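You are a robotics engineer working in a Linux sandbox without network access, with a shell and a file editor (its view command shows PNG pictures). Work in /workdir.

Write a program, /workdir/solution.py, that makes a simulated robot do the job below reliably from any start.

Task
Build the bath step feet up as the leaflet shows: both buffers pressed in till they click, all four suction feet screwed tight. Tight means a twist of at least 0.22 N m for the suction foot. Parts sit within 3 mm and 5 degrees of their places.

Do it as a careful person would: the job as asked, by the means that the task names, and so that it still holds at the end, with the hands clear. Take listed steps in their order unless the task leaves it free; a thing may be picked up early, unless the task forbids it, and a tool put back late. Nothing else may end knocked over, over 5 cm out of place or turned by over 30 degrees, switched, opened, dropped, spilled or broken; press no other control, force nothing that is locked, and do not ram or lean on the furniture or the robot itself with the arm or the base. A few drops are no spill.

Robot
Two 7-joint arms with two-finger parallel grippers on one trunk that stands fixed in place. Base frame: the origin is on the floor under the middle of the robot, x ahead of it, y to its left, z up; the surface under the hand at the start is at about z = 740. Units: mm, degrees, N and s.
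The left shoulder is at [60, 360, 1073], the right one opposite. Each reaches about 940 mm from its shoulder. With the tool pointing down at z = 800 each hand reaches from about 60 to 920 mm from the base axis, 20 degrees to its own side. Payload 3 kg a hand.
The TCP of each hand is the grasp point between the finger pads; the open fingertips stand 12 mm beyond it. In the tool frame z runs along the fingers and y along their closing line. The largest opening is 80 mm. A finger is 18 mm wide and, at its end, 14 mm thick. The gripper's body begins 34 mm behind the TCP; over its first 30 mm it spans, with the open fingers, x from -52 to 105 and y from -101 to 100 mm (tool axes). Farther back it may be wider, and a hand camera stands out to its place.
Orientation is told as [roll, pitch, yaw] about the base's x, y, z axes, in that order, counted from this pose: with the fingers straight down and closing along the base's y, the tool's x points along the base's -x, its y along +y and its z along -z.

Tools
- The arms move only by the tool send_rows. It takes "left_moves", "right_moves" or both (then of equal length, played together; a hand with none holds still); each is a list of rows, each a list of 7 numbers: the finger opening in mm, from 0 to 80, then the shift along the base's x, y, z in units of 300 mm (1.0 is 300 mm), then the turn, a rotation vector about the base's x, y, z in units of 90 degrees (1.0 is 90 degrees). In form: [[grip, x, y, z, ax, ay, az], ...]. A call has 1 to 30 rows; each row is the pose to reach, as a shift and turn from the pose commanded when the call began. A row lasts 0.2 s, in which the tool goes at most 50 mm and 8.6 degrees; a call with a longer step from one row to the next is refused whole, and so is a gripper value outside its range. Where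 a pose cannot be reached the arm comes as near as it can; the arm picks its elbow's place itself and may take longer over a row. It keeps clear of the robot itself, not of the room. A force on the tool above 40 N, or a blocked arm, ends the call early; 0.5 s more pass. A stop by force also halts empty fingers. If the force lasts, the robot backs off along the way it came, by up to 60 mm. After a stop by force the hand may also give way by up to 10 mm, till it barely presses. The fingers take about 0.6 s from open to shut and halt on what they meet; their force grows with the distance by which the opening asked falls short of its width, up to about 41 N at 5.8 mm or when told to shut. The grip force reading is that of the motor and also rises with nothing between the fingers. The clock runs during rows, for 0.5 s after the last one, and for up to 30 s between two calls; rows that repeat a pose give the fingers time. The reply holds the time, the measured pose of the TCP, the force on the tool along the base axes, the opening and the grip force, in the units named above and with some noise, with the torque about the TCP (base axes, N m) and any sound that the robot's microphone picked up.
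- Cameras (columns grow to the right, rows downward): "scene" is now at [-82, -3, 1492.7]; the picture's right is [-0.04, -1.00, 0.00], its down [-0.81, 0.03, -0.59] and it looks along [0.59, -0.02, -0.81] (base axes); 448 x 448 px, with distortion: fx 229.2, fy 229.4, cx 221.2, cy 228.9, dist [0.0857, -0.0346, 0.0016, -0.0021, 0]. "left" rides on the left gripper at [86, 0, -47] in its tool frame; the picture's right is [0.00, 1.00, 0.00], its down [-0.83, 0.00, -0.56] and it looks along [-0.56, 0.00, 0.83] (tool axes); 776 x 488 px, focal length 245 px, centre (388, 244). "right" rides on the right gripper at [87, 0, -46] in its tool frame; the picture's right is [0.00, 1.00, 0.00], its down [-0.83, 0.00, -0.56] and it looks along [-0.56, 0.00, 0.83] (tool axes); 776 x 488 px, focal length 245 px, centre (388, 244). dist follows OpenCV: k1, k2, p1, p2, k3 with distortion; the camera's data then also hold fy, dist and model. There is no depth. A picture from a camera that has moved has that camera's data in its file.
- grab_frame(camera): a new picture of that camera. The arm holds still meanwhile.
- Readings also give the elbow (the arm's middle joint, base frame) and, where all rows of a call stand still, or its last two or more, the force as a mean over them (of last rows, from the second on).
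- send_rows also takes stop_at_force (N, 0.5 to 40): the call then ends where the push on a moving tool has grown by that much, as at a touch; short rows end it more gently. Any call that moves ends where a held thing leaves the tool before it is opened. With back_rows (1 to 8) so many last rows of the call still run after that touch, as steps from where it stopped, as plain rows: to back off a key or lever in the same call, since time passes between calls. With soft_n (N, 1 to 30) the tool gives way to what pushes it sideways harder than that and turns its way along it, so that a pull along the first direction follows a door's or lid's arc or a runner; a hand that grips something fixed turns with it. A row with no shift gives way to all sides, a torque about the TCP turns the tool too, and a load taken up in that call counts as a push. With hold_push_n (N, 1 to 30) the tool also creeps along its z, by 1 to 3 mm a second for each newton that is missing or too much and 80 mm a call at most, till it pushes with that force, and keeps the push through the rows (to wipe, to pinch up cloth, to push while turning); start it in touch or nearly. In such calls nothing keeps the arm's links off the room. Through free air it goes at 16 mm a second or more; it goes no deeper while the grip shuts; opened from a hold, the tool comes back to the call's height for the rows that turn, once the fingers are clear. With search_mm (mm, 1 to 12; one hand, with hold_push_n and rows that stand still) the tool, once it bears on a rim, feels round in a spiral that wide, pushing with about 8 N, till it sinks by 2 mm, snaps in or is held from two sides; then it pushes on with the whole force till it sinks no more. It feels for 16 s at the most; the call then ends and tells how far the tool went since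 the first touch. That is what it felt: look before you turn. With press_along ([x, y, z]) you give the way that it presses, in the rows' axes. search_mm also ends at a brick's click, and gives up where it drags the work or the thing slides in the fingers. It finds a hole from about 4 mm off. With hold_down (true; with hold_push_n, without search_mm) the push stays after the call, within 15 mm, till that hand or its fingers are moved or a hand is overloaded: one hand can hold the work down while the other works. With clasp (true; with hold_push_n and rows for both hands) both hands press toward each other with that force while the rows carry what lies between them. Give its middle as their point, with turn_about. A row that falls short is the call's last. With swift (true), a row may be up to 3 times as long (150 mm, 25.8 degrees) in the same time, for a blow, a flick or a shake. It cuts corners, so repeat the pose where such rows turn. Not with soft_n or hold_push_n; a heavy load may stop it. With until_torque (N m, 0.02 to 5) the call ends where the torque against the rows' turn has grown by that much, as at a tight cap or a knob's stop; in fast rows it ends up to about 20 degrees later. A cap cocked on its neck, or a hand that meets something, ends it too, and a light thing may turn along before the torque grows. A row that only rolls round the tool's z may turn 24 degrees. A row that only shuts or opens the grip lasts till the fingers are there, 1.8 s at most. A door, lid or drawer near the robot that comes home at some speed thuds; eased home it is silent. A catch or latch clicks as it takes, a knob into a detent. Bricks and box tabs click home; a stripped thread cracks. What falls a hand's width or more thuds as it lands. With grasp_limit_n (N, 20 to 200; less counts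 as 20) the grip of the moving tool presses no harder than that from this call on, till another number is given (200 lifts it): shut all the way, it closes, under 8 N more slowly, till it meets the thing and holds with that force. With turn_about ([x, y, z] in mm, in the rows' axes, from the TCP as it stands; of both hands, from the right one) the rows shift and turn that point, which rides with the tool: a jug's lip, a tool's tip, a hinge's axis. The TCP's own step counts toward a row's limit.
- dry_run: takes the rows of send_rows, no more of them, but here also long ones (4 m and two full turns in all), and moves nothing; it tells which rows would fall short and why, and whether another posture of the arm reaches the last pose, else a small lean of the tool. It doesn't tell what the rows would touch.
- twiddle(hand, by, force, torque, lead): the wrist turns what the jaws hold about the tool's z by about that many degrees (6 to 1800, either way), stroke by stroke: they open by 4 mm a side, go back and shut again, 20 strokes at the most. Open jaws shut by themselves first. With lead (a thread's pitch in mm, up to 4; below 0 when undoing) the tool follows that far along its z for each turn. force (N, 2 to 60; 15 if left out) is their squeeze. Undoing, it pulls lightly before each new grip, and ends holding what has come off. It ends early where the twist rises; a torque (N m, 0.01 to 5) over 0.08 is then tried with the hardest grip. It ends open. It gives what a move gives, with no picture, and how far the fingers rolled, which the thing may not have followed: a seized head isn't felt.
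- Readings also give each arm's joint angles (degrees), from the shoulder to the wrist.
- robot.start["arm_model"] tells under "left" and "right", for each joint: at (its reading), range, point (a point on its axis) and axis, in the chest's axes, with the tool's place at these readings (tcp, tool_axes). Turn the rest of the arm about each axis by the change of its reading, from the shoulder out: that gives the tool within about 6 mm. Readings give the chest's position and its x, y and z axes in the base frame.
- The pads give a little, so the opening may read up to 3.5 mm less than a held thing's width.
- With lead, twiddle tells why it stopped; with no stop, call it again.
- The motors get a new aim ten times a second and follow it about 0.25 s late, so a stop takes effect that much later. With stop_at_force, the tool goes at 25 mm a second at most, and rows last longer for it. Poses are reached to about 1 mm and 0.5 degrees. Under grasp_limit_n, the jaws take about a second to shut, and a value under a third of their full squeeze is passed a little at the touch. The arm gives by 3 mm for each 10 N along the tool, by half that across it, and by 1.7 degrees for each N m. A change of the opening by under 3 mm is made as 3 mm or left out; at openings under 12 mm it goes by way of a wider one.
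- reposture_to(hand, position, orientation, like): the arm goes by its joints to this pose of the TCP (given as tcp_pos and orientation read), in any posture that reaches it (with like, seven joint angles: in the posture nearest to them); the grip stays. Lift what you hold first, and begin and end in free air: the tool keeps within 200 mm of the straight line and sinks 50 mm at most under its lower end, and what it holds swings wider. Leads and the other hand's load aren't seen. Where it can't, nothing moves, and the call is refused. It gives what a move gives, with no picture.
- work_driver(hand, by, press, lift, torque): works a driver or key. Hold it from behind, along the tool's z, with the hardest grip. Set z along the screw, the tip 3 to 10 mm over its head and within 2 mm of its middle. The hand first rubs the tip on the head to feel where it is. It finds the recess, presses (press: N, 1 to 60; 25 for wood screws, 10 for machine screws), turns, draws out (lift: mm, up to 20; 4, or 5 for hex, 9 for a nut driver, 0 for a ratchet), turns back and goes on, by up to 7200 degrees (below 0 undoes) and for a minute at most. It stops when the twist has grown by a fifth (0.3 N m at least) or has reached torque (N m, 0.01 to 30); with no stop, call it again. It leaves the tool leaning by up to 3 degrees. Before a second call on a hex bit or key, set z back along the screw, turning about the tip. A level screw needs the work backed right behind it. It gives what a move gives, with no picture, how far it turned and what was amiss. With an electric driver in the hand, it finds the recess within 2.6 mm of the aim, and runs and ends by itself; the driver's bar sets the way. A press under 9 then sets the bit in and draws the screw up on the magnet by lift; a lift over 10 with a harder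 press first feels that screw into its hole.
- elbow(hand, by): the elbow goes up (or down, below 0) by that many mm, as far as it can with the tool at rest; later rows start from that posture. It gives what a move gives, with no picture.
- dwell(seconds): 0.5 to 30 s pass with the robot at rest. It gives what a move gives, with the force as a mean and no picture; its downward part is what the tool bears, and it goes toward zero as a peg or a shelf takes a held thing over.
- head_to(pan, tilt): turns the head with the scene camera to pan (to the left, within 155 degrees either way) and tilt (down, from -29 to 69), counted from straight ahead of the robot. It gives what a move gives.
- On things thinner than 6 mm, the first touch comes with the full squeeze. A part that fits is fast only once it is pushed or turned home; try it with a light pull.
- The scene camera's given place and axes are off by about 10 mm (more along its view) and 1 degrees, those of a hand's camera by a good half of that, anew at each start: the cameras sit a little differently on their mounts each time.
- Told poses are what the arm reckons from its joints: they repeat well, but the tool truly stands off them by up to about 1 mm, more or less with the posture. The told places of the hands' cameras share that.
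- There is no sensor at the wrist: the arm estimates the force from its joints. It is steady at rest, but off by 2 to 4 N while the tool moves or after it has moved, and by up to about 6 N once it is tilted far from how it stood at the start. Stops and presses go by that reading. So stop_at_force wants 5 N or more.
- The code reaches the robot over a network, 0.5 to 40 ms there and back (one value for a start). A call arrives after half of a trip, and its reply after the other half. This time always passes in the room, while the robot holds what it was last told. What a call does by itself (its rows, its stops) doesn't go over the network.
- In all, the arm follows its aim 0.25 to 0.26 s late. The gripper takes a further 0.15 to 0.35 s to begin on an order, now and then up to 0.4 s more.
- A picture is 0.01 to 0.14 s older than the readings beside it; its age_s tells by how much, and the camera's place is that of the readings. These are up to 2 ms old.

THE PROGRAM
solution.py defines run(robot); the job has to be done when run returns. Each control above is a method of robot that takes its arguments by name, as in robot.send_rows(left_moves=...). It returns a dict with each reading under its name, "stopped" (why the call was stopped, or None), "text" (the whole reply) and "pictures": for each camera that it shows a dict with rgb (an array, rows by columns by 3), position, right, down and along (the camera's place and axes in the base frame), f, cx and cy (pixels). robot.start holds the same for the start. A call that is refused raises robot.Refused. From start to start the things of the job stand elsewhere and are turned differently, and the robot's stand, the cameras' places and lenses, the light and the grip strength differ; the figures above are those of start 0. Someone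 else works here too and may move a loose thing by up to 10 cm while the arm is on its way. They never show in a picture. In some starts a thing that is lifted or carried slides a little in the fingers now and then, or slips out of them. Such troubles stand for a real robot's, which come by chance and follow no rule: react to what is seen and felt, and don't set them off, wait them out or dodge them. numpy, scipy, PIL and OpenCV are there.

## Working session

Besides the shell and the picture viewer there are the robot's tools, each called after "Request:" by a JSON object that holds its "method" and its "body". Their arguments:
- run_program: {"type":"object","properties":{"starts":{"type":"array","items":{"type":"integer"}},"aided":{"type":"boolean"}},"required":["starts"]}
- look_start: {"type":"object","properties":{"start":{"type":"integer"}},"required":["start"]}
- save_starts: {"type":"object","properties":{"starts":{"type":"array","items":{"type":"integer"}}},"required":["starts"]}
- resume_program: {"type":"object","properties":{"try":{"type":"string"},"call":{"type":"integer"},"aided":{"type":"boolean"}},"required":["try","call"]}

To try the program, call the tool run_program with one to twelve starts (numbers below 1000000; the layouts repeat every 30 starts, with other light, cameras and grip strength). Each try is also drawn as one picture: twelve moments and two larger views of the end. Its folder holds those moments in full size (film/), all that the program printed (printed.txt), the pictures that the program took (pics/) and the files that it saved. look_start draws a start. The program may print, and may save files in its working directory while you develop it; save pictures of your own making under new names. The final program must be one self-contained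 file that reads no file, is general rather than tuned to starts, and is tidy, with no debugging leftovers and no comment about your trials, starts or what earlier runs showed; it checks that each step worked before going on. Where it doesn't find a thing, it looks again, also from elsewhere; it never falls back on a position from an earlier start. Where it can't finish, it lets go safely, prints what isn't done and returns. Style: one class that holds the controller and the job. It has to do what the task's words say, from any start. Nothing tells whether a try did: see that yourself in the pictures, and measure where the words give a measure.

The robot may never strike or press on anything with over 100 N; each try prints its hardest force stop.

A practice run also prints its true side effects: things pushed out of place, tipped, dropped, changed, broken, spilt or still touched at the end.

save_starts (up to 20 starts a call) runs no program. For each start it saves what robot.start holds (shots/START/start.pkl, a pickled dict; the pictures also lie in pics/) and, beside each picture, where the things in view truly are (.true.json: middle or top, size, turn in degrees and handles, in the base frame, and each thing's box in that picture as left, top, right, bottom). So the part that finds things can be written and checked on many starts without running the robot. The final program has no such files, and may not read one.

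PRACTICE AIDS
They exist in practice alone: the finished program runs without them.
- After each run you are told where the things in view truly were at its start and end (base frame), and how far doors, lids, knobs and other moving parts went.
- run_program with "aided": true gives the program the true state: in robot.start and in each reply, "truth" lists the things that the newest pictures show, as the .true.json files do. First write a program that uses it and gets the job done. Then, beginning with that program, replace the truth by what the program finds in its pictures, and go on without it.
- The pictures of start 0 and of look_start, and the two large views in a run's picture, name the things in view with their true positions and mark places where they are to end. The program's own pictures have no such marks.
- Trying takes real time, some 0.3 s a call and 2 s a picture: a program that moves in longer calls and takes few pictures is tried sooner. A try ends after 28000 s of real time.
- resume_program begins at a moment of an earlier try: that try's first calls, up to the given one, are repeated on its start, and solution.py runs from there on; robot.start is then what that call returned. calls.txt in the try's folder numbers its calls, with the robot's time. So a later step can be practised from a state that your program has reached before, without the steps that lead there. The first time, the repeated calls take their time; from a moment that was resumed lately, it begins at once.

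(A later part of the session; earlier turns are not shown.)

Request:
{"method": "run_program", "body": {"starts": [0,1,3,4,5,6,7,8], "aided": true}}

```text
start 0: the program ran to its end; ended at 1092 s after 572 calls; force stops 0; side effects: none; picture: runs/019_start0/film.png
truly, at the start (base frame, mm): leg tube middle [480.0, 160.0, 777.0], turned -90.0 degrees; spacer middle [630.0, 160.0, 764.0], turned -90.0 degrees; leg tube middle [480.0, 225.0, 777.0], turned -90.0 degrees; spacer middle [630.0, 225.0, 764.0], turned -90.0 degrees; leg tube middle [550.0, 160.0, 777.0], turned -90.0 degrees; spacer middle [700.0, 160.0, 764.0], turned -90.0 degrees; leg tube middle [550.0, 225.0, 777.0], turned -90.0 degrees; spacer middle [700.0, 225.0, 764.0], turned -90.0 degrees; long brace middle [595.0, 353.0, 766.0], turned 0.0 degrees; cross brace middle [650.0, -377.0, 766.0], turned 0.0 degrees; long brace middle [595.0, 287.0, 766.0], turned 0.0 degrees; cross brace middle [650.0, -443.0, 766.0], turned 0.0 degrees; suction foot middle [480.0, -250.0, 769.0], turned -90.0 degrees; suction foot middle [480.0, -335.0, 769.0], turned -90.0 degrees; suction foot middle [570.0, -250.0, 769.0], turned -90.0 degrees; suction foot middle [480.0, -420.0, 769.0], turned -90.0 degrees
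truly, at the end (base frame, mm): leg tube middle [632.0, 69.0, 798.0], turned -60.0 degrees; spacer middle [630.0, 160.0, 764.0], turned -90.0 degrees; leg tube middle [493.0, -159.0, 792.0], turned -135.0 degrees; spacer middle [630.0, 225.0, 764.0], turned -90.0 degrees; leg tube middle [629.0, -161.0, 798.0], turned -37.0 degrees; spacer middle [700.0, 160.0, 764.0], turned -90.0 degrees; leg tube middle [496.0, 71.0, 792.0], turned -90.0 degrees; spacer middle [700.0, 225.0, 764.0], turned -90.0 degrees; long brace middle [595.0, 353.0, 766.0], turned 0.0 degrees; cross brace middle [651.0, -377.0, 766.0], turned 0.0 degrees; long brace middle [598.0, 279.0, 766.0], turned 1.0 degrees; cross brace middle [651.0, -443.0, 766.0], turned 0.0 degrees; suction foot middle [481.0, -250.0, 769.0], turned -90.0 degrees; suction foot middle [481.0, -335.0, 769.0], turned -90.0 degrees; suction foot middle [571.0, -250.0, 769.0], turned -90.0 degrees; suction foot middle [481.0, -420.0, 769.0], turned -90.0 degrees
6 PIC 97 line_up<put_on
* track_held ('long brace', array([ 14.76,  -0.98,  -1.96,   0.04, -27.38,   0.05]), array([0.76, 0.76]), array([629.18, -49.59, 889.46]), 'TRUE [629.0, -49.0, 890.0] yaw90.0 tilt1') cpu0.2
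* track_tread (array([562.85, -47.66, 752.22,   0.  ,   0.  ,  -0.51]), array([0.6, 0.6])) cpu0.0
  #557 t1055.4 creep_to<put_on l [630.3 -59.4 889.0] [-0.1 27.3 89.8] F[0.1 -1.2 -2.0] T[-0.01 0.15 0.13] o27.3
  #558 t1056.4 creep_to<put_on l [630.2 -59.5 883.9] [-0.1 27.3 89.3] F[-0.3 -0.5 -0.8] T[-0.02 0.1 0.19] o27.3
  #559 t1057.1 creep_to<put_on l [631.5 -59.9 882.7] [-0.2 27.7 89.1] F[-1.7 -0.1 3.3] T[0.2 -0.01 0.36] o27.3
  #560 t1058.2 feel_down<sink l [632.0 -59.9 882.8] [0.0 27.5 89.2] F[-0.7 -0.8 0.4] T[-0.03 0.01 0.18] o27.3 stopped in row 3 (left hand): touch
  #561 t1064.0 jiggle<sink l [632.2 -59.8 882.7] [-0.3 27.5 89.2] F[-0.4 -0.2 4.7] T[-0.04 -0.01 0.0] o27.3
  #562 t1065.2 feel_down<sink l [631.9 -59.8 882.7] [-0.4 27.5 89.2] F[-1.1 -0.3 -0.6] T[0.01 -0.03 0.05] o27.3 stopped in row 3 (left hand): touch
  #563 t1071.0 jiggle<sink l [632.2 -60.2 882.7] [0.1 27.4 89.3] F[-2.2 0.3 5.9] T[0.0 -0.13 0.21] o27.3
  #564 t1072.2 feel_down<sink l [631.7 -60.1 882.7] [-0.1 27.5 89.3] F[-2.5 0.1 2.3] T[-0.08 -0.12 0.13] o27.3 stopped in row 3 (left hand): touch
  #565 t1077.9 jiggle<sink l [632.0 -59.9 882.6] [-0.4 27.5 89.2] F[-1.0 -0.3 5.7] T[0.18 -0.21 0.09] o27.3
* put_on FAILED [0.6 0.6]
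Trying again: the long brace does not go on.
  #566 t1082.3 let_go<place l [584.9 280.0 800.4] [0.2 27.3 1.3] F[0.1 1.4 1.0] T[-0.17 -0.06 0.15] o27.3
  #567 t1085.4 feel_down<let_go l [585.4 279.2 769.8] [0.2 27.3 1.3] F[-1.0 0.3 1.6] T[-0.13 -0.23 0.26] o27.3 stopped in row 13 (left hand): touch
  #568 t1086.5 let_go<place l [585.3 279.2 769.8] [0.2 27.2 1.3] F[-0.8 0.3 2.1] T[-0.12 -0.22 0.26] o43.3
  #569 t1087.9 rise<let_go l [585.4 279.0 942.0] [0.2 27.1 1.3] F[-1.7 -0.2 0.1] T[0.06 -0.06 0.06] o43.3
* mount FAILED [0.6 0.6]
Stopped: the long brace could not be put on. Not done: long brace, long brace, cross brace, cross brace, spacer, spacer, spacer, spacer, suction foot, suction foot, suction foot, suction foot
  #570 t1089.0 let_go<run l [585.3 279.0 942.3] [0.2 27.2 1.3] F[-1.6 -0.3 0.9] T[0.07 -0.1 0.04] o59.4
  #571 t1089.8 rise<let_go l [585.3 279.0 942.3] [0.2 27.2 1.3] F[-1.5 -0.4 0.9] T[0.09 -0.11 0.03] o59.4
  #572 t1091.7 park<run l [518.9 434.7 1009.6] [-0.2 -0.1 0.0] F[1.1 -0.1 -0.4] T[-0.09 0.21 0.04] o79.9
BUILT 6 clock 1091.7

start 1: the program ran to its end; ended at 181 s after 131 calls; force stops 0; side effects: none; picture: runs/019_start1/film.png
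truly, at the start (base frame, mm): leg tube middle [480.0, 160.0, 777.0], turned -90.0 degrees; spacer middle [630.0, 160.0, 764.0], turned -90.0 degrees; leg tube middle [480.0, 225.0, 777.0], turned -90.0 degrees; spacer middle [630.0, 225.0, 764.0], turned -90.0 degrees; leg tube middle [550.0, 160.0, 777.0], turned -90.0 degrees; spacer middle [700.0, 160.0, 764.0], turned -90.0 degrees; leg tube middle [550.0, 225.0, 777.0], turned -90.0 degrees; spacer middle [700.0, 225.0, 764.0], turned -90.0 degrees; long brace middle [595.0, 353.0, 766.0], turned 0.0 degrees; cross brace middle [650.0, -377.0, 766.0], turned 0.0 degrees; long brace middle [595.0, 287.0, 766.0], turned 0.0 degrees; cross brace middle [650.0, -443.0, 766.0], turned 0.0 degrees; suction foot middle [480.0, -250.0, 769.0], turned -90.0 degrees; suction foot middle [480.0, -335.0, 769.0], turned -90.0 degrees; suction foot middle [570.0, -250.0, 769.0], turned -90.0 degrees; suction foot middle [480.0, -420.0, 769.0], turned -90.0 degrees
truly, at the end (base frame, mm): leg tube middle [480.0, 160.0, 777.0], turned -90.0 degrees; spacer middle [630.0, 160.0, 764.0], turned -90.0 degrees; leg tube middle [480.0, 225.0, 777.0], turned -90.0 degrees; spacer middle [630.0, 225.0, 764.0], turned -90.0 degrees; leg tube middle [550.0, 160.0, 777.0], turned -90.0 degrees; spacer middle [700.0, 160.0, 764.0], turned -90.0 degrees; leg tube middle [550.0, 225.0, 777.0], turned -90.0 degrees; spacer middle [700.0, 225.0, 764.0], turned -90.0 degrees; long brace middle [595.0, 353.0, 766.0], turned 0.0 degrees; cross brace middle [650.0, -377.0, 766.0], turned 0.0 degrees; long brace middle [595.0, 287.0, 766.0], turned 0.0 degrees; cross brace middle [650.0, -443.0, 766.0], turned 0.0 degrees; suction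 foot middle [480.0, -250.0, 769.0], turned -90.0 degrees; suction foot middle [480.0, -335.0, 769.0], turned -90.0 degrees; suction foot middle [570.0, -250.0, 769.0], turned -90.0 degrees; suction foot middle [480.0, -420.0, 769.0], turned -90.0 degrees
81, -253.79,  753.32,    0.  ,    0.  ,    0.  ]), array([0.58, 0.23]), '') cpu0.0
  #113 t159.2 take<place r [669.1 -254.3 812.1] [0.2 0.0 -14.9] F[-0.1 -0.9 1.7] T[0.03 0.08 0.25] o49.5
  #114 t161.1 feel_down<take r [668.9 -254.3 777.5] [0.2 0.0 -14.9] F[-0.9 -1.5 0.5] T[0.11 0.04 0.21] o49.5
  #115 t162.7 take<place r [668.8 -254.3 777.5] [0.2 0.0 -14.9] F[-0.8 -1.7 0.5] T[0.13 0.04 0.22] o28.7
  #116 PIC 37 take<place
* confirm FAILED [0.24]
* take FAILED [0.24]
Trying again: the buffer is no longer where it was.
  #117 t163.8 let_go<place r [668.8 -254.3 777.5] [0.2 0.0 -14.9] F[-0.9 -1.6 0.4] T[0.12 0.04 0.22] o44.6
  #118 t165.1 rise<let_go r [668.8 -254.1 943.1] [0.2 0.0 -14.9] F[-1.2 -1.1 -0.6] T[0.07 -0.02 0.15] o44.6
  #119 t166.6 travel<survey r [529.9 -335.1 987.8] [0.1 -0.2 0.1] F[-0.8 -0.4 1.1] T[0.03 -0.06 0.23] o79.5
  #120 PIC 38 survey<find
* survey buff(668,-254) cros(652,-376) cros(651,-442) suct(481,-419) suct(570,-249) suct(480,-249) suct(480,-334) cpu1.2
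  #121 t170.0 travel<take r [668.3 -253.6 826.5] [-0.1 -0.1 -15.0] F[-0.6 1.2 1.1] T[-0.16 0.02 0.13] o49.5
  #122 PIC 39 take<place
* confirm ('buffer', array([ 668.82, -254.19,  753.32,    0.  ,    0.  ,    0.  ]), array([0.59, 0.23]), '') cpu0.0
  #123 t170.8 take<place r [669.1 -254.0 812.4] [0.0 -0.1 -15.0] F[-0.8 -1.2 0.9] T[0.17 -0.12 0.16] o49.5
  #124 t173.0 feel_down<take r [668.9 -254.3 776.9] [-0.1 -0.1 -15.0] F[0.3 -0.4 1.7] T[0.06 0.04 0.15] o49.5
  #125 t174.4 take<place r [668.9 -254.3 776.9] [-0.1 -0.1 -15.0] F[0.3 -0.2 1.8] T[0.04 0.06 0.15] o28.7
  #126 PIC 40 take<place
* confirm FAILED [0.26]
* take FAILED [0.26]
Trying again: the buffer is no longer where it was.
  #127 t175.4 let_go<place r [669.0 -254.3 776.9] [-0.1 -0.1 -15.0] F[0.3 -0.2 1.6] T[0.04 0.04 0.15] o44.6
  #128 t176.7 rise<let_go r [668.6 -254.8 942.7] [-0.1 -0.1 -15.0] F[-1.5 1.1 0.0] T[0.03 -0.06 0.31] o44.6
* mount FAILED [0.26]
Stopped: the buffer could not be put on. Not done: buffer, leg tube, leg tube, leg tube, leg tube, long brace, long brace, cross brace, cross brace, spacer, spacer, spacer, spacer, suction foot, suction foot, suction foot, suction foot
  #129 t177.8 let_go<run r [668.6 -254.2 943.2] [-0.1 -0.1 -15.0] F[-1.1 1.3 -0.1] T[0.1 0.07 0.31] o60.7
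  #130 t178.6 rise<let_go r [668.6 -254.2 943.1] [-0.1 -0.1 -15.0] F[-1.1 1.1 -0.1] T[0.11 0.08 0.31] o60.7
  #131 t181.1 park<run r [520.2 -525.1 1009.7] [0.0 -0.1 0.0] F[-1.5 -0.5 1.5] T[0.02 -0.13 0.18] o79.9
BUILT 1 clock 181.1

start 3: the program ran to its end; ended at 200 s after 137 calls; force stops 0; side effects: none; picture: runs/019_start3/film.png
truly, at the start (base frame, mm): leg tube middle [480.0, 160.0, 777.0], turned -90.0 degrees; spacer middle [630.0, 160.0, 764.0], turned -90.0 degrees; leg tube middle [480.0, 225.0, 777.0], turned -90.0 degrees; spacer middle [630.0, 225.0, 764.0], turned -90.0 degrees; leg tube middle [550.0, 160.0, 777.0], turned -90.0 degrees; spacer middle [700.0, 160.0, 764.0], turned -90.0 degrees; leg tube middle [550.0, 225.0, 777.0], turned -90.0 degrees; spacer middle [700.0, 225.0, 764.0], turned -90.0 degrees; long brace middle [595.0, 353.0, 766.0], turned 0.0 degrees; cross brace middle [650.0, -377.0, 766.0], turned 0.0 degrees; long brace middle [595.0, 287.0, 766.0], turned 0.0 degrees; cross brace middle [650.0, -443.0, 766.0], turned 0.0 degrees; suction foot middle [480.0, -250.0, 769.0], turned -90.0 degrees; suction foot middle [480.0, -335.0, 769.0], turned -90.0 degrees; suction foot middle [570.0, -250.0, 769.0], turned -90.0 degrees; suction foot middle [480.0, -420.0, 769.0], turned -90.0 degrees
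truly, at the end (base frame, mm): leg tube middle [480.0, 160.0, 777.0], turned -90.0 degrees; spacer middle [630.0, 160.0, 764.0], turned -90.0 degrees; leg tube middle [480.0, 225.0, 777.0], turned -90.0 degrees; spacer middle [630.0, 225.0, 764.0], turned -90.0 degrees; leg tube middle [550.0, 160.0, 777.0], turned -90.0 degrees; spacer middle [700.0, 160.0, 764.0], turned -90.0 degrees; leg tube middle [550.0, 225.0, 777.0], turned -90.0 degrees; spacer middle [700.0, 225.0, 764.0], turned -90.0 degrees; long brace middle [595.0, 353.0, 766.0], turned 0.0 degrees; cross brace middle [650.0, -377.0, 766.0], turned 0.0 degrees; long brace middle [595.0, 287.0, 766.0], turned 0.0 degrees; cross brace middle [650.0, -443.0, 766.0], turned 0.0 degrees; suction foot middle [480.0, -250.0, 769.0], turned -90.0 degrees; suction foot middle [480.0, -335.0, 769.0], turned -90.0 degrees; suction foot middle [570.0, -250.0, 769.0], turned -90.0 degrees; suction foot middle [480.0, -420.0, 769.0], turned -90.0 degrees
   0.  ,    0.  ,    0.  ]), array([0.56, 0.24]), '') cpu0.0
  #119 t176.9 take<place r [572.4 -334.5 812.6] [-0.1 -0.2 -59.7] F[0.0 0.4 0.5] T[-0.05 -0.31 -0.02] o49.6
  #120 t179.0 feel_down<take r [572.1 -334.9 776.8] [-0.1 -0.2 -59.7] F[0.0 -0.7 1.5] T[-0.09 -0.21 0.31] o49.6
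  #121 t180.3 take<place r [572.2 -335.0 776.8] [-0.1 -0.2 -59.7] F[0.0 -0.9 1.2] T[-0.07 -0.21 0.32] o28.6
  #122 PIC 39 take<place
* confirm FAILED [0.22]
* take FAILED [0.22]
Trying again: the buffer is no longer where it was.
  #123 t181.3 let_go<place r [572.2 -335.0 776.8] [-0.1 -0.2 -59.7] F[0.0 -0.9 1.3] T[-0.07 -0.21 0.31] o44.5
  #124 t182.6 rise<let_go r [572.5 -334.8 943.1] [-0.1 -0.2 -59.8] F[-1.1 -0.2 -0.6] T[0.02 -0.38 -0.1] o44.5
  #125 t184.9 travel<survey r [529.0 -335.0 988.5] [0.0 0.0 0.1] F[-1.8 1.1 0.4] T[-0.06 -0.41 0.09] o79.6
  #126 PIC 40 survey<find
* survey buff(572,-335) cros(652,-377) cros(651,-443) suct(480,-420) suct(570,-250) suct(480,-250) suct(480,-335) cpu1.4
  #127 t189.3 travel<take r [571.8 -335.0 826.7] [-0.2 -0.1 -59.8] F[-1.0 2.1 0.3] T[-0.06 -0.4 -0.06] o49.6
  #128 PIC 41 take<place
* confirm ('buffer', array([ 572.1 , -334.47,  753.26,    0.  ,    0.  ,    0.  ]), array([0.57, 0.26]), '') cpu0.0
  #129 t190.1 take<place r [571.9 -335.4 812.4] [-0.2 -0.1 -59.8] F[0.7 0.9 2.3] T[-0.05 -0.23 0.12] o49.6
  #130 t192.2 feel_down<take r [571.4 -334.2 776.6] [-0.2 -0.1 -59.8] F[-1.4 0.7 2.2] T[0.05 -0.29 0.21] o49.6
  #131 t193.8 take<place r [571.6 -334.6 776.7] [-0.2 -0.1 -59.8] F[-1.7 2.3 0.5] T[-0.1 -0.36 0.17] o28.6
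  #132 PIC 42 take<place
* confirm FAILED [0.2]
* take FAILED [0.2]
Trying again: the buffer is no longer where it was.
  #133 t194.9 let_go<place r [571.6 -334.6 776.7] [-0.2 -0.1 -59.8] F[-1.7 2.2 0.5] T[-0.1 -0.37 0.17] o44.5
  #134 t196.3 rise<let_go r [571.3 -334.8 943.1] [-0.2 -0.1 -59.8] F[-1.2 2.6 -1.7] T[-0.13 -0.46 0.13] o44.5
* mount FAILED [0.2]
Stopped: the buffer could not be put on. Not done: buffer, leg tube, leg tube, leg tube, leg tube, long brace, long brace, cross brace, cross brace, spacer, spacer, spacer, spacer, suction foot, suction foot, suction foot, suction foot
  #135 t197.2 let_go<run r [571.5 -334.7 943.3] [-0.2 -0.1 -59.8] F[-1.3 1.8 -0.7] T[-0.03 -0.46 0.12] o60.5
  #136 t197.9 rise<let_go r [571.5 -334.7 943.3] [-0.2 -0.1 -59.8] F[-1.2 1.8 -0.6] T[-0.02 -0.45 0.12] o60.5
  #137 t200.2 park<run r [519.9 -524.6 1009.7] [-0.1 -0.1 0.2] F[-0.4 0.8 -0.6] T[0.04 -0.16 0.01] o79.6
BUILT 1 clock 200.2

start 4: the program ran to its end; ended at 824 s after 544 calls; force stops 3, the hardest at 45 N; side effects: none; picture: runs/019_start4/film.png
truly, at the start (base frame, mm): leg tube middle [480.0, 160.0, 777.0], turned -90.0 degrees; spacer middle [630.0, 160.0, 764.0], turned -90.0 degrees; leg tube middle [480.0, 225.0, 777.0], turned -90.0 degrees; spacer middle [630.0, 225.0, 764.0], turned -90.0 degrees; leg tube middle [550.0, 160.0, 777.0], turned -90.0 degrees; spacer middle [700.0, 160.0, 764.0], turned -90.0 degrees; leg tube middle [550.0, 225.0, 777.0], turned -90.0 degrees; spacer middle [700.0, 225.0, 764.0], turned -90.0 degrees; long brace middle [595.0, 353.0, 766.0], turned 0.0 degrees; cross brace middle [650.0, -377.0, 766.0], turned 0.0 degrees; long brace middle [595.0, 287.0, 766.0], turned 0.0 degrees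; cross brace middle [650.0, -443.0, 766.0], turned 0.0 degrees; suction foot middle [480.0, -250.0, 769.0], turned -90.0 degrees; suction foot middle [480.0, -335.0, 769.0], turned -90.0 degrees; suction foot middle [570.0, -250.0, 769.0], turned -90.0 degrees; suction foot middle [480.0, -420.0, 769.0], turned -90.0 degrees
truly, at the end (base frame, mm): spacer middle [493.0, 69.0, 844.0], turned -15.0 degrees; leg tube middle [493.0, -160.0, 791.0], turned -135.0 degrees; spacer middle [494.0, -160.0, 844.0], turned -135.0 degrees; leg tube middle [629.0, -160.0, 791.0], turned -29.0 degrees; spacer middle [629.0, 70.0, 844.0], turned -90.0 degrees; leg tube middle [493.0, 70.0, 791.0], turned -90.0 degrees; spacer middle [629.0, -160.0, 844.0], turned -60.0 degrees; long brace middle [493.0, -45.0, 820.0], turned -90.0 degrees; cross brace middle [561.0, 70.0, 828.0], turned 0.0 degrees; long brace middle [629.0, -44.0, 820.0], turned 90.0 degrees; cross brace middle [562.0, -160.0, 828.0], turned 0.0 degrees; suction foot middle [493.0, -160.0, 873.0], turned -167.0 degrees; suction foot middle [629.0, -160.0, 873.0], turned -169.0 degrees; suction foot middle [493.0, 70.0, 873.0], turned 161.0 degrees; suction foot middle [629.0, 70.0, 873.0], turned -163.0 degrees; stacking buffer middle [561.0, -90.0, 766.0], turned -45.0 degrees
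ht<mount r [493.0 -159.6 890.5] [-0.1 0.0 90.1] F[0.6 1.2 0.4] T[-0.07 -0.06 -0.19] o62.2
  #525 t793.9 screw_tight<mount r [492.9 -159.4 890.9] [-0.1 0.0 89.7] F[1.0 0.9 -0.1] T[0.12 0.09 -0.2] o47.5
  #526 t796.4 screw_tight<mount r [492.7 -161.3 889.9] [0.0 0.2 -90.4] F[-0.6 -4.1 4.5] T[-0.1 0.16 -0.01] o47.2
  #527 t797.7 screw_tight<mount r [492.7 -161.3 889.8] [0.0 0.1 -90.3] F[2.5 2.7 -1.7] T[-0.24 0.11 -0.3] o62.2
  #528 t799.9 screw_tight<mount r [493.5 -158.9 890.1] [0.0 0.0 90.2] F[0.9 1.6 -1.3] T[-0.15 0.07 -0.25] o62.2
  #529 t801.5 screw_tight<mount r [493.1 -159.2 890.2] [0.0 0.0 89.7] F[0.6 0.8 -0.5] T[0.01 0.05 -0.14] o47.5
  #530 t805.9 screw_tight<mount r [492.7 -161.1 889.4] [0.0 -0.1 -90.0] F[-1.6 -6.2 5.8] T[0.04 0.08 -0.07] o47.2
  #531 t807.2 screw_tight<mount r [492.7 -161.1 889.3] [0.0 -0.1 -90.0] F[1.5 -0.1 -0.6] T[0.05 0.11 -0.16] o62.2
  #532 t809.4 screw_tight<mount r [493.1 -159.0 889.2] [0.3 0.1 90.0] F[1.3 2.0 -0.4] T[-0.07 0.16 -0.12] o62.2
  #533 t811.0 screw_tight<mount r [493.0 -159.2 889.6] [0.0 0.1 89.7] F[0.4 2.1 -0.1] T[-0.24 0.1 -0.09] o47.5
  #534 t812.6 screw_tight<mount r [493.4 -159.3 889.3] [-0.1 0.0 61.4] F[-0.4 1.0 -1.5] T[-0.07 -0.15 -0.72] o47.2 stopped in row 5 (right hand): the torque grew by the amount asked
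  #535 t813.8 screw_tight<mount r [493.4 -159.3 889.2] [-0.1 0.0 62.4] F[-0.1 0.1 0.1] T[-0.02 0.03 -0.18] o62.2
  #536 t814.6 screw_tight<mount r [493.1 -159.9 889.4] [-0.1 0.0 72.4] F[1.2 1.8 0.1] T[-0.16 0.06 -0.17] o62.2
  #537 t816.3 screw_tight<mount r [492.8 -159.9 889.6] [0.0 0.0 72.4] F[1.4 1.9 0.0] T[-0.2 0.05 -0.17] o47.2
  #538 t817.3 screw_tight<mount r [492.8 -159.9 889.4] [-0.1 0.0 70.4] F[-1.2 2.7 0.2] T[-0.16 -0.1 -0.59] o47.0 stopped in row 3 (right hand): the torque grew by the amount asked
  #539 t818.5 screw_tight<mount r [492.8 -159.9 889.4] [-0.1 0.0 71.4] F[-1.0 1.7 -0.2] T[-0.09 -0.18 -0.19] o61.9
  #540 t819.4 rise<mount r [492.5 -160.3 943.1] [0.0 -0.1 71.4] F[-0.4 1.2 1.1] T[-0.08 -0.11 -0.22] o61.9
  #541 PIC 104 over_seat<mount
* over_seat ('suction foot', -1.0, 0.54) cpu0.1
* mount =========== suction foot (-68, -115, 0) t=819.4 cpu1.6
  #542 t820.7 let_go<run r [492.5 -160.1 943.5] [-0.1 -0.1 71.4] F[-0.5 1.4 1.2] T[-0.12 -0.08 -0.25] o77.9
  #543 t821.4 rise<let_go r [492.5 -160.1 943.5] [-0.1 0.0 71.4] F[-0.6 1.4 1.2] T[-0.1 -0.08 -0.25] o77.9
  #544 t824.1 park<run r [520.3 -525.1 1010.0] [0.0 -0.1 0.9] F[2.8 1.2 -0.8] T[0.01 0.03 -0.12] o77.9
BUILT 18 clock 824.1

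start 5: the program ran to its end; ended at 908 s after 585 calls; force stops 0; side effects: none; picture: runs/019_start5/film.png
truly, at the start (base frame, mm): leg tube middle [480.0, 160.0, 777.0], turned -90.0 degrees; spacer middle [630.0, 160.0, 764.0], turned -90.0 degrees; leg tube middle [480.0, 225.0, 777.0], turned -90.0 degrees; spacer middle [630.0, 225.0, 764.0], turned -90.0 degrees; leg tube middle [550.0, 160.0, 777.0], turned -90.0 degrees; spacer middle [700.0, 160.0, 764.0], turned -90.0 degrees; leg tube middle [550.0, 225.0, 777.0], turned -90.0 degrees; spacer middle [700.0, 225.0, 764.0], turned -90.0 degrees; long brace middle [595.0, 353.0, 766.0], turned 0.0 degrees; cross brace middle [650.0, -377.0, 766.0], turned 0.0 degrees; long brace middle [595.0, 287.0, 766.0], turned 0.0 degrees; cross brace middle [650.0, -443.0, 766.0], turned 0.0 degrees; suction foot middle [480.0, -250.0, 769.0], turned -90.0 degrees; suction foot middle [480.0, -335.0, 769.0], turned -90.0 degrees; suction foot middle [570.0, -250.0, 769.0], turned -90.0 degrees; suction foot middle [480.0, -420.0, 769.0], turned -90.0 degrees
truly, at the end (base frame, mm): spacer middle [628.0, 70.0, 844.0], turned -99.0 degrees; leg tube middle [492.0, 71.0, 791.0], turned -135.0 degrees; spacer middle [493.0, 71.0, 844.0], turned -135.0 degrees; leg tube middle [491.0, -159.0, 791.0], turned -30.0 degrees; spacer middle [492.0, -159.0, 844.0], turned -91.0 degrees; leg tube middle [628.0, -159.0, 791.0], turned -89.0 degrees; spacer middle [627.0, -160.0, 844.0], turned -91.0 degrees; long brace middle [492.0, -43.0, 820.0], turned 90.0 degrees; cross brace middle [560.0, 71.0, 828.0], turned 0.0 degrees; long brace middle [628.0, -44.0, 820.0], turned 90.0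 degrees; cross brace middle [559.0, -158.0, 828.0], turned 0.0 degrees; suction foot middle [627.0, -159.0, 873.0], turned -165.0 degrees; suction foot middle [491.0, -159.0, 873.0], turned -120.0 degrees; suction foot middle [492.0, 71.0, 873.0], turned 168.0 degrees; suction foot middle [628.0, 71.0, 873.0], turned -161.0 degrees; stacking buffer middle [560.0, -89.0, 766.0], turned 134.0 degrees
t<mount r [490.9 -158.4 891.2] [0.3 0.0 90.3] F[-0.3 1.1 -1.6] T[-0.09 0.02 0.18] o61.8
  #566 t877.6 screw_tight<mount r [490.9 -158.1 891.2] [0.2 0.1 90.0] F[0.0 1.0 -1.9] T[-0.09 0.06 0.17] o48.5
  #567 t879.9 screw_tight<mount r [490.7 -161.0 890.3] [0.0 -0.2 -90.4] F[-5.0 -5.0 7.6] T[-0.17 -0.02 0.01] o47.7
  #568 t881.5 screw_tight<mount r [490.6 -161.1 890.2] [0.0 -0.1 -90.4] F[-1.2 1.0 1.9] T[-0.18 -0.11 0.0] o61.8
  #569 t883.5 screw_tight<mount r [490.8 -158.7 890.5] [0.2 -0.3 90.1] F[-3.0 -0.4 0.1] T[0.05 -0.26 -0.02] o61.8
  #570 t885.1 screw_tight<mount r [490.7 -158.6 890.5] [0.2 -0.3 89.6] F[-2.4 -0.4 0.4] T[0.05 -0.15 0.04] o48.5
  #571 t889.5 screw_tight<mount r [490.8 -160.1 889.7] [0.1 -0.2 -90.3] F[-1.6 -7.9 6.1] T[0.07 0.23 0.15] o48.1
  #572 t891.4 screw_tight<mount r [490.7 -160.1 889.6] [0.1 -0.2 -90.3] F[0.0 -1.1 -0.1] T[0.11 0.09 0.0] o62.2
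  #573 t893.5 screw_tight<mount r [490.4 -158.7 889.6] [0.3 0.0 90.2] F[1.6 -1.7 -1.9] T[0.34 0.2 0.06] o62.2
  #574 t895.1 screw_tight<mount r [490.5 -158.5 889.8] [0.2 0.0 89.9] F[1.7 -1.4 -2.3] T[0.25 0.17 0.03] o48.5
  #575 t896.6 screw_tight<mount r [491.3 -158.7 889.5] [0.0 0.0 62.4] F[-1.2 0.7 -1.1] T[0.06 0.03 -0.43] o47.7 stopped in row 5 (right hand): the torque grew by the amount asked
  #576 t897.7 screw_tight<mount r [491.2 -158.7 889.4] [0.0 0.0 62.9] F[-0.2 0.4 -1.0] T[0.06 0.16 0.07] o61.8
  #577 t898.4 screw_tight<mount r [490.8 -158.6 890.2] [0.1 0.0 73.4] F[0.2 -1.5 -0.9] T[0.26 0.16 0.11] o61.8
  #578 t900.0 screw_tight<mount r [491.0 -158.7 890.2] [0.0 0.0 73.0] F[1.4 -1.2 -0.8] T[0.12 0.16 -0.01] o47.7
  #579 t901.1 screw_tight<mount r [491.1 -158.3 890.2] [-0.1 -0.1 71.1] F[-1.0 0.6 -1.6] T[-0.07 -0.39 -0.51] o47.7 stopped in row 3 (right hand): the torque grew by the amount asked
  #580 t902.2 screw_tight<mount r [491.1 -158.3 890.2] [-0.1 -0.1 72.1] F[-1.5 -0.9 -1.3] T[0.12 -0.11 0.1] o61.8
  #581 t903.1 rise<mount r [490.5 -158.2 944.7] [-0.1 -0.1 72.1] F[0.3 -0.7 -0.9] T[0.04 0.01 0.07] o61.8
  #582 PIC 110 over_seat<mount
* over_seat ('suction foot', -0.8, 0.53) cpu0.1
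* mount =========== suction foot (-68, -115, 0) t=903.1 cpu1.3
  #583 t904.2 let_go<run r [490.5 -158.2 944.3] [-0.1 -0.1 72.1] F[-0.2 -0.7 -0.6] T[0.01 -0.06 0.09] o77.7
  #584 t905.0 rise<let_go r [490.5 -158.2 944.3] [-0.1 -0.1 72.1] F[-0.1 -0.7 -0.6] T[0.01 -0.06 0.09] o77.7
  #585 t907.6 park<run r [520.0 -524.5 1009.4] [-0.2 0.0 0.8] F[-1.5 0.7 0.1] T[-0.09 -0.01 0.04] o77.7
BUILT 18 clock 907.6

start 6: the program ran to its end; ended at 818 s after 532 calls; force stops 2, the hardest at 42 N; side effects: none; picture: runs/019_start6/film.png
truly, at the start (base frame, mm): leg tube middle [480.0, 160.0, 777.0], turned -90.0 degrees; spacer middle [630.0, 160.0, 764.0], turned -90.0 degrees; leg tube middle [480.0, 225.0, 777.0], turned -90.0 degrees; spacer middle [630.0, 225.0, 764.0], turned -90.0 degrees; leg tube middle [550.0, 160.0, 777.0], turned -90.0 degrees; spacer middle [700.0, 160.0, 764.0], turned -90.0 degrees; leg tube middle [550.0, 225.0, 777.0], turned -90.0 degrees; spacer middle [700.0, 225.0, 764.0], turned -90.0 degrees; long brace middle [595.0, 353.0, 766.0], turned 0.0 degrees; cross brace middle [650.0, -377.0, 766.0], turned 0.0 degrees; long brace middle [595.0, 287.0, 766.0], turned 0.0 degrees; cross brace middle [650.0, -443.0, 766.0], turned 0.0 degrees; suction foot middle [480.0, -250.0, 769.0], turned -90.0 degrees; suction foot middle [480.0, -335.0, 769.0], turned -90.0 degrees; suction foot middle [570.0, -250.0, 769.0], turned -90.0 degrees; suction foot middle [480.0, -420.0, 769.0], turned -90.0 degrees
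truly, at the end (base frame, mm): leg tube middle [493.0, 69.0, 791.0], turned -135.0 degrees; spacer middle [493.0, -160.0, 844.0], turned -15.0 degrees; spacer middle [629.0, 69.0, 844.0], turned -91.0 degrees; leg tube middle [493.0, -161.0, 791.0], turned -30.0 degrees; leg tube middle [629.0, -160.0, 791.0], turned -90.0 degrees; spacer middle [629.0, -160.0, 844.0], turned -61.0 degrees; long brace middle [492.0, -45.0, 820.0], turned -90.0 degrees; cross brace middle [561.0, 69.0, 828.0], turned 0.0 degrees; long brace middle [628.0, -45.0, 820.0], turned -90.0 degrees; cross brace middle [561.0, -160.0, 828.0], turned 0.0 degrees; suction foot middle [629.0, -160.0, 873.0], turned -165.0 degrees; suction foot middle [493.0, -160.0, 873.0], turned -122.0 degrees; suction foot middle [493.0, 70.0, 873.0], turned 165.0 degrees; suction foot middle [629.0, 70.0, 873.0], turned -160.0 degrees; stacking buffer middle [561.0, 0.0, 766.0], turned -90.0 degrees; stacking buffer middle [561.0, -90.0, 766.0], turned -149.0 degrees
 t784.5 screw_tight<mount r [492.8 -159.7 890.4] [0.2 -0.1 90.1] F[1.7 -0.8 -0.4] T[0.13 0.16 0.17] o61.8
  #513 t786.1 screw_tight<mount r [492.7 -160.0 890.5] [0.0 -0.1 89.9] F[2.2 -1.3 0.3] T[0.18 0.28 0.1] o48.0
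  #514 t788.5 screw_tight<mount r [492.6 -160.9 889.7] [-0.1 0.1 -89.9] F[-1.5 -7.0 5.2] T[0.22 -0.05 0.09] o47.8
  #515 t789.9 screw_tight<mount r [492.6 -161.0 889.6] [-0.1 0.0 -89.9] F[1.1 -3.4 0.4] T[0.23 -0.01 0.02] o61.8
  #516 t792.0 screw_tight<mount r [492.8 -160.4 889.6] [0.2 -0.1 90.2] F[-0.4 -2.3 0.2] T[0.19 -0.07 0.09] o61.8
  #517 t793.6 screw_tight<mount r [492.5 -160.5 890.0] [0.2 -0.1 90.1] F[-0.4 -2.2 0.0] T[0.15 -0.04 0.12] o48.1
  #518 t798.5 screw_tight<mount r [492.6 -160.6 889.1] [0.0 -0.2 -89.7] F[-1.2 -4.6 5.3] T[0.26 0.05 0.17] o47.8
  #519 t800.1 screw_tight<mount r [492.4 -160.4 889.1] [0.0 -0.2 -89.8] F[0.2 -3.1 0.6] T[0.3 -0.04 0.05] o61.8
  #520 t802.2 screw_tight<mount r [492.5 -159.7 889.2] [0.1 -0.2 90.1] F[0.4 -1.2 2.1] T[0.04 0.02 0.02] o61.8
  #521 t803.9 screw_tight<mount r [492.5 -160.1 889.5] [0.0 -0.2 90.0] F[0.2 -1.5 2.3] T[0.09 0.02 -0.01] o48.1
  #522 t805.3 screw_tight<mount r [492.6 -160.1 889.1] [0.0 -0.2 67.1] F[0.8 -3.1 2.0] T[0.39 0.42 -0.01] o47.7 stopped in row 5 (right hand): the torque grew by the amount asked
  #523 t806.9 screw_tight<mount r [492.6 -160.0 888.9] [-0.1 -0.2 67.9] F[0.8 -3.1 1.2] T[0.32 0.18 0.2] o61.7
  #524 t807.6 screw_tight<mount r [492.6 -160.0 888.9] [-0.1 -0.3 77.9] F[-0.1 -2.1 1.9] T[0.25 0.12 0.24] o61.7
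  #525 t809.2 screw_tight<mount r [492.6 -160.0 889.1] [-0.1 -0.2 77.8] F[0.3 -2.6 1.7] T[0.16 -0.08 0.1] o47.2
  #526 t810.5 screw_tight<mount r [492.7 -160.0 889.1] [0.0 -0.2 70.1] F[-0.5 -2.9 1.8] T[0.32 -0.05 -0.35] o47.1 stopped in row 4 (right hand): the torque grew by the amount asked
  #527 t811.9 screw_tight<mount r [492.5 -159.9 888.8] [0.0 -0.2 71.4] F[-0.4 -3.1 1.6] T[0.25 -0.03 0.28] o62.1
  #528 t812.8 rise<mount r [493.2 -160.3 943.2] [0.0 -0.2 71.4] F[0.0 -1.0 0.9] T[0.11 0.09 0.21] o62.1
  #529 PIC 101 over_seat<mount
* over_seat ('suction foot', -0.4, 0.55) cpu0.1
* mount =========== suction foot (-68, -115, 0) t=812.8 cpu1.7
  #530 t814.1 let_go<run r [492.9 -160.1 943.5] [0.0 -0.2 71.4] F[0.2 -0.9 1.3] T[0.1 0.1 0.2] o78.1
  #531 t814.8 rise<let_go r [492.9 -160.1 943.4] [0.0 -0.2 71.4] F[0.2 -1.0 1.3] T[0.12 0.1 0.21] o78.1
  #532 t817.5 park<run r [520.0 -525.0 1010.0] [0.0 0.0 1.2] F[0.9 -2.9 0.3] T[0.38 -0.06 0.16] o78.1
BUILT 18 clock 817.5

start 7: the program ran to its end; ended at 880 s after 582 calls; force stops 2, the hardest at 41 N; side effects: none; picture: runs/019_start7/film.png
truly, at the start (base frame, mm): leg tube middle [480.0, 160.0, 777.0], turned -90.0 degrees; spacer middle [630.0, 160.0, 764.0], turned -90.0 degrees; leg tube middle [480.0, 225.0, 777.0], turned -90.0 degrees; spacer middle [630.0, 225.0, 764.0], turned -90.0 degrees; leg tube middle [550.0, 160.0, 777.0], turned -90.0 degrees; spacer middle [700.0, 160.0, 764.0], turned -90.0 degrees; leg tube middle [550.0, 225.0, 777.0], turned -90.0 degrees; spacer middle [700.0, 225.0, 764.0], turned -90.0 degrees; long brace middle [595.0, 353.0, 766.0], turned 0.0 degrees; cross brace middle [650.0, -377.0, 766.0], turned 0.0 degrees; long brace middle [595.0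, 287.0, 766.0], turned 0.0 degrees; cross brace middle [650.0, -443.0, 766.0], turned 0.0 degrees; suction foot middle [480.0, -250.0, 769.0], turned -90.0 degrees; suction foot middle [480.0, -335.0, 769.0], turned -90.0 degrees; suction foot middle [570.0, -250.0, 769.0], turned -90.0 degrees; suction foot middle [480.0, -420.0, 769.0], turned -90.0 degrees
truly, at the end (base frame, mm): spacer middle [628.0, -161.0, 844.0], turned -15.0 degrees; leg tube middle [492.0, -160.0, 791.0], turned -135.0 degrees; spacer middle [628.0, 70.0, 844.0], turned -90.0 degrees; leg tube middle [628.0, -160.0, 791.0], turned -30.0 degrees; spacer middle [492.0, 70.0, 844.0], turned -89.0 degrees; leg tube middle [492.0, 70.0, 791.0], turned -84.0 degrees; spacer middle [492.0, -160.0, 844.0], turned -60.0 degrees; long brace middle [492.0, -46.0, 820.0], turned 90.0 degrees; cross brace middle [560.0, 70.0, 828.0], turned 0.0 degrees; long brace middle [627.0, -46.0, 820.0], turned -90.0 degrees; cross brace middle [560.0, -160.0, 828.0], turned 0.0 degrees; suction foot middle [492.0, -160.0, 873.0], turned -165.0 degrees; suction foot middle [628.0, -160.0, 873.0], turned -165.0 degrees; suction foot middle [628.0, 70.0, 873.0], turned 160.0 degrees; suction foot middle [492.0, 70.0, 873.0], turned -166.0 degrees; stacking buffer middle [560.0, 0.0, 766.0], turned -111.0 degrees
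t r [492.1 -159.7 891.7] [-0.2 0.2 90.5] F[0.9 -0.4 -0.5] T[-0.04 0.12 -0.04] o61.9
  #563 t850.0 screw_tight<mount r [492.0 -159.6 891.4] [-0.2 0.1 90.1] F[1.4 -0.9 -0.3] T[0.03 0.11 -0.04] o48.2
  #564 t852.3 screw_tight<mount r [492.1 -160.7 890.4] [-0.2 0.1 -90.2] F[-2.6 -3.1 4.8] T[0.07 0.19 0.0] o47.9
  #565 t853.9 screw_tight<mount r [492.1 -160.8 890.3] [-0.1 0.1 -90.2] F[0.2 0.0 -0.7] T[0.04 0.2 0.02] o61.9
  #566 t856.0 screw_tight<mount r [492.2 -159.7 890.4] [-0.3 0.0 90.4] F[-0.3 0.5 -1.6] T[-0.16 0.08 -0.07] o61.9
  #567 t857.6 screw_tight<mount r [492.2 -159.9 890.6] [-0.1 0.0 90.0] F[0.0 0.0 -1.9] T[-0.08 0.09 -0.04] o48.2
  #568 t862.0 screw_tight<mount r [492.2 -160.3 889.7] [-0.1 0.1 -90.0] F[-2.3 -2.0 3.8] T[-0.15 0.07 0.11] o47.9
  #569 t863.5 screw_tight<mount r [492.2 -160.4 889.7] [-0.1 0.1 -90.0] F[0.4 0.1 -1.4] T[-0.05 0.08 0.06] o61.7
  #570 t865.7 screw_tight<mount r [491.9 -159.5 890.2] [-0.2 0.3 90.2] F[0.8 -0.8 -0.5] T[-0.08 0.21 -0.01] o61.7
  #571 t867.3 screw_tight<mount r [492.2 -160.2 890.3] [-0.3 0.3 90.0] F[-1.2 -0.7 -0.1] T[-0.08 0.04 0.02] o48.2
  #572 t868.9 screw_tight<mount r [492.3 -160.2 890.1] [-0.6 0.2 63.1] F[0.4 0.9 -1.7] T[-0.09 0.01 -0.22] o48.1 stopped in row 5 (right hand): the torque grew by the amount asked
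  #573 t870.0 screw_tight<mount r [492.2 -160.1 890.1] [-0.6 0.2 63.7] F[0.3 -0.5 -1.1] T[-0.05 -0.03 0.13] o61.9
  #574 t870.8 screw_tight<mount r [492.3 -159.8 890.1] [-0.2 -0.1 74.0] F[0.3 -0.1 -1.6] T[0.0 0.03 0.01] o61.9
  #575 t872.4 screw_tight<mount r [492.3 -159.8 890.2] [-0.1 -0.2 74.0] F[0.2 0.0 -2.0] T[-0.01 0.02 0.01] o47.7
  #576 t873.5 screw_tight<mount r [492.3 -159.8 889.9] [-0.1 -0.2 71.2] F[1.1 0.0 0.0] T[0.05 0.18 -0.69] o47.3 stopped in row 3 (right hand): the torque grew by the amount asked
  #577 t874.6 screw_tight<mount r [492.3 -159.8 889.8] [-0.1 -0.2 72.2] F[1.5 0.2 -1.1] T[0.0 0.14 -0.03] o61.4
  #578 t875.6 rise<mount r [492.1 -159.5 944.2] [-0.1 -0.2 72.2] F[1.0 -0.6 -2.2] T[0.02 0.06 -0.02] o61.4
  #579 PIC 115 over_seat<mount
* over_seat ('suction foot', -0.2, 0.54) cpu0.1
* mount =========== suction foot (-68, -115, 0) t=875.6 cpu1.6
  #580 t877.0 let_go<run r [492.2 -159.9 944.0] [-0.1 -0.2 72.2] F[0.8 -0.5 -1.7] T[0.02 0.07 -0.01] o77.2
  #581 t877.8 rise<let_go r [492.1 -159.9 943.9] [-0.1 -0.2 72.2] F[0.8 -0.5 -1.8] T[0.02 0.08 -0.01] o77.2
  #582 t880.4 park<run r [519.7 -525.4 1010.2] [0.1 0.1 0.9] F[0.8 0.1 -2.1] T[-0.05 0.18 -0.06] o79.9
BUILT 18 clock 880.4

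start 8: the program ran to its end; ended at 393 s after 260 calls; force stops 1, the hardest at 42 N; side effects: none; picture: runs/019_start8/film.png
truly, at the start (base frame, mm): leg tube middle [480.0, 160.0, 777.0], turned -90.0 degrees; spacer middle [630.0, 160.0, 764.0], turned -90.0 degrees; leg tube middle [480.0, 225.0, 777.0], turned -90.0 degrees; spacer middle [630.0, 225.0, 764.0], turned -90.0 degrees; leg tube middle [550.0, 160.0, 777.0], turned -90.0 degrees; spacer middle [700.0, 160.0, 764.0], turned -90.0 degrees; leg tube middle [550.0, 225.0, 777.0], turned -90.0 degrees; spacer middle [700.0, 225.0, 764.0], turned -90.0 degrees; long brace middle [595.0, 353.0, 766.0], turned 0.0 degrees; cross brace middle [650.0, -377.0, 766.0], turned 0.0 degrees; long brace middle [595.0, 287.0, 766.0], turned 0.0 degrees; cross brace middle [650.0, -443.0, 766.0], turned 0.0 degrees; suction foot middle [480.0, -250.0, 769.0], turned -90.0 degrees; suction foot middle [480.0, -335.0, 769.0], turned -90.0 degrees; suction foot middle [570.0, -250.0, 769.0], turned -90.0 degrees; suction foot middle [480.0, -420.0, 769.0], turned -90.0 degrees
truly, at the end (base frame, mm): leg tube middle [503.0, 193.0, 766.0], turned -35.0 degrees; spacer middle [630.0, 160.0, 764.0], turned -90.0 degrees; leg tube middle [493.0, -160.0, 791.0], turned -135.0 degrees; spacer middle [630.0, 225.0, 764.0], turned -90.0 degrees; leg tube middle [629.0, -160.0, 791.0], turned -28.0 degrees; spacer middle [700.0, 160.0, 764.0], turned -90.0 degrees; leg tube middle [493.0, 70.0, 791.0], turned -89.0 degrees; spacer middle [700.0, 225.0, 764.0], turned -90.0 degrees; long brace middle [595.0, 353.0, 766.0], turned 0.0 degrees; cross brace middle [650.0, -377.0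, 766.0], turned 0.0 degrees; long brace middle [595.0, 287.0, 766.0], turned 0.0 degrees; cross brace middle [650.0, -443.0, 766.0], turned 0.0 degrees; suction foot middle [480.0, -250.0, 769.0], turned -90.0 degrees; suction foot middle [480.0, -335.0, 769.0], turned -90.0 degrees; suction foot middle [570.0, -250.0, 769.0], turned -90.0 degrees; suction foot middle [480.0, -420.0, 769.0], turned -90.0 degrees
52) long(596,286) spac(630,224) spac(630,160) spac(700,225) spac(700,160) cpu1.2
  #242 t370.1 travel<take l [468.0 350.8 847.6] [-0.1 -0.1 0.0] F[-0.9 -1.8 -0.7] T[0.14 -0.05 0.03] o45.8
  #243 PIC 63 take<place
* confirm FAILED [0.17 0.19]
* take FAILED [0.17 0.19]
Trying again: the leg tube is no longer where it was.
  #244 t371.3 let_go<place l [468.0 350.8 847.6] [-0.1 -0.1 0.0] F[-0.7 -1.8 -0.7] T[0.14 -0.03 0.04] o61.8
  #245 t372.5 rise<let_go l [467.4 350.3 942.0] [-0.1 -0.2 0.1] F[-1.0 -1.1 -0.2] T[0.05 -0.08 -0.09] o61.8
  #246 t373.8 travel<survey l [530.3 242.9 986.9] [0.0 -0.2 0.0] F[-0.4 -0.2 0.7] T[-0.05 -0.09 0.03] o79.7
  #247 PIC 64 survey<find
* survey long(594,286) long(594,352) spac(699,159) spac(699,224) spac(629,159) spac(629,224) cpu1.2
  #248 t376.8 park<travel l [520.2 435.7 1009.7] [-0.1 -0.2 0.0] F[-1.4 -0.8 -0.3] T[0.16 -0.24 -0.04] o79.7
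  #249 t378.6 travel<survey r [529.4 -333.6 990.6] [-0.1 -0.1 0.1] F[-2.2 -0.5 -0.9] T[0.02 -0.24 -0.09] o79.8
  #250 PIC 65 survey<find
* survey cros(651,-378) cros(650,-444) suct(571,-250) suct(479,-419) suct(481,-249) suct(480,-334) cpu1.2
  #251 t381.5 park<travel r [519.3 -524.4 1009.8] [0.0 -0.2 0.0] F[-1.6 0.2 0.0] T[0.05 -0.02 -0.11] o79.8
  #252 t383.6 travel<survey l [470.5 334.0 986.7] [-0.1 -0.2 0.0] F[-0.7 -1.7 -1.1] T[0.16 -0.13 -0.06] o79.7
  #253 PIC 66 survey<find
* survey leg (670,352) long(594,352) long(596,286) spac(630,225) spac(700,225) spac(630,160) spac(700,160) cpu1.2
  #254 t387.2 travel<take l [669.6 352.0 847.6] [-0.1 0.1 0.0] F[-1.2 -0.6 0.8] T[-0.05 -0.18 -0.01] o45.8
  #255 PIC 67 take<place
* confirm FAILED [0.2  0.15]
* take FAILED [0.2  0.15]
Trying again: the leg tube is no longer where it was.
  #256 t388.3 let_go<place l [669.7 352.0 847.7] [-0.1 0.1 0.0] F[-1.1 -0.6 0.8] T[-0.06 -0.17 -0.02] o61.8
  #257 t389.4 rise<let_go l [670.0 352.3 941.4] [-0.1 0.1 0.0] F[-0.9 -0.1 -0.5] T[0.04 -0.09 -0.04] o61.8
* mount FAILED [0.2  0.15]
Stopped: the leg tube could not be put on. Not done: leg tube, long brace, long brace, cross brace, cross brace, spacer, spacer, spacer, spacer, suction foot, suction foot, suction foot, suction foot
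  #258 t390.6 let_go<run l [669.6 352.3 941.7] [-0.1 0.1 0.0] F[-1.0 -0.8 -0.3] T[0.14 -0.05 -0.03] o77.8
  #259 t391.3 rise<let_go l [669.5 352.3 941.7] [-0.1 0.1 0.0] F[-1.0 -0.9 -0.3] T[0.15 -0.06 -0.02] o77.8
  #260 t393.1 park<run l [519.5 435.8 1009.9] [-0.1 0.0 0.1] F[-2.0 -2.5 0.3] T[0.18 -0.3 -0.03] o77.8
BUILT 5 clock 393.1
```

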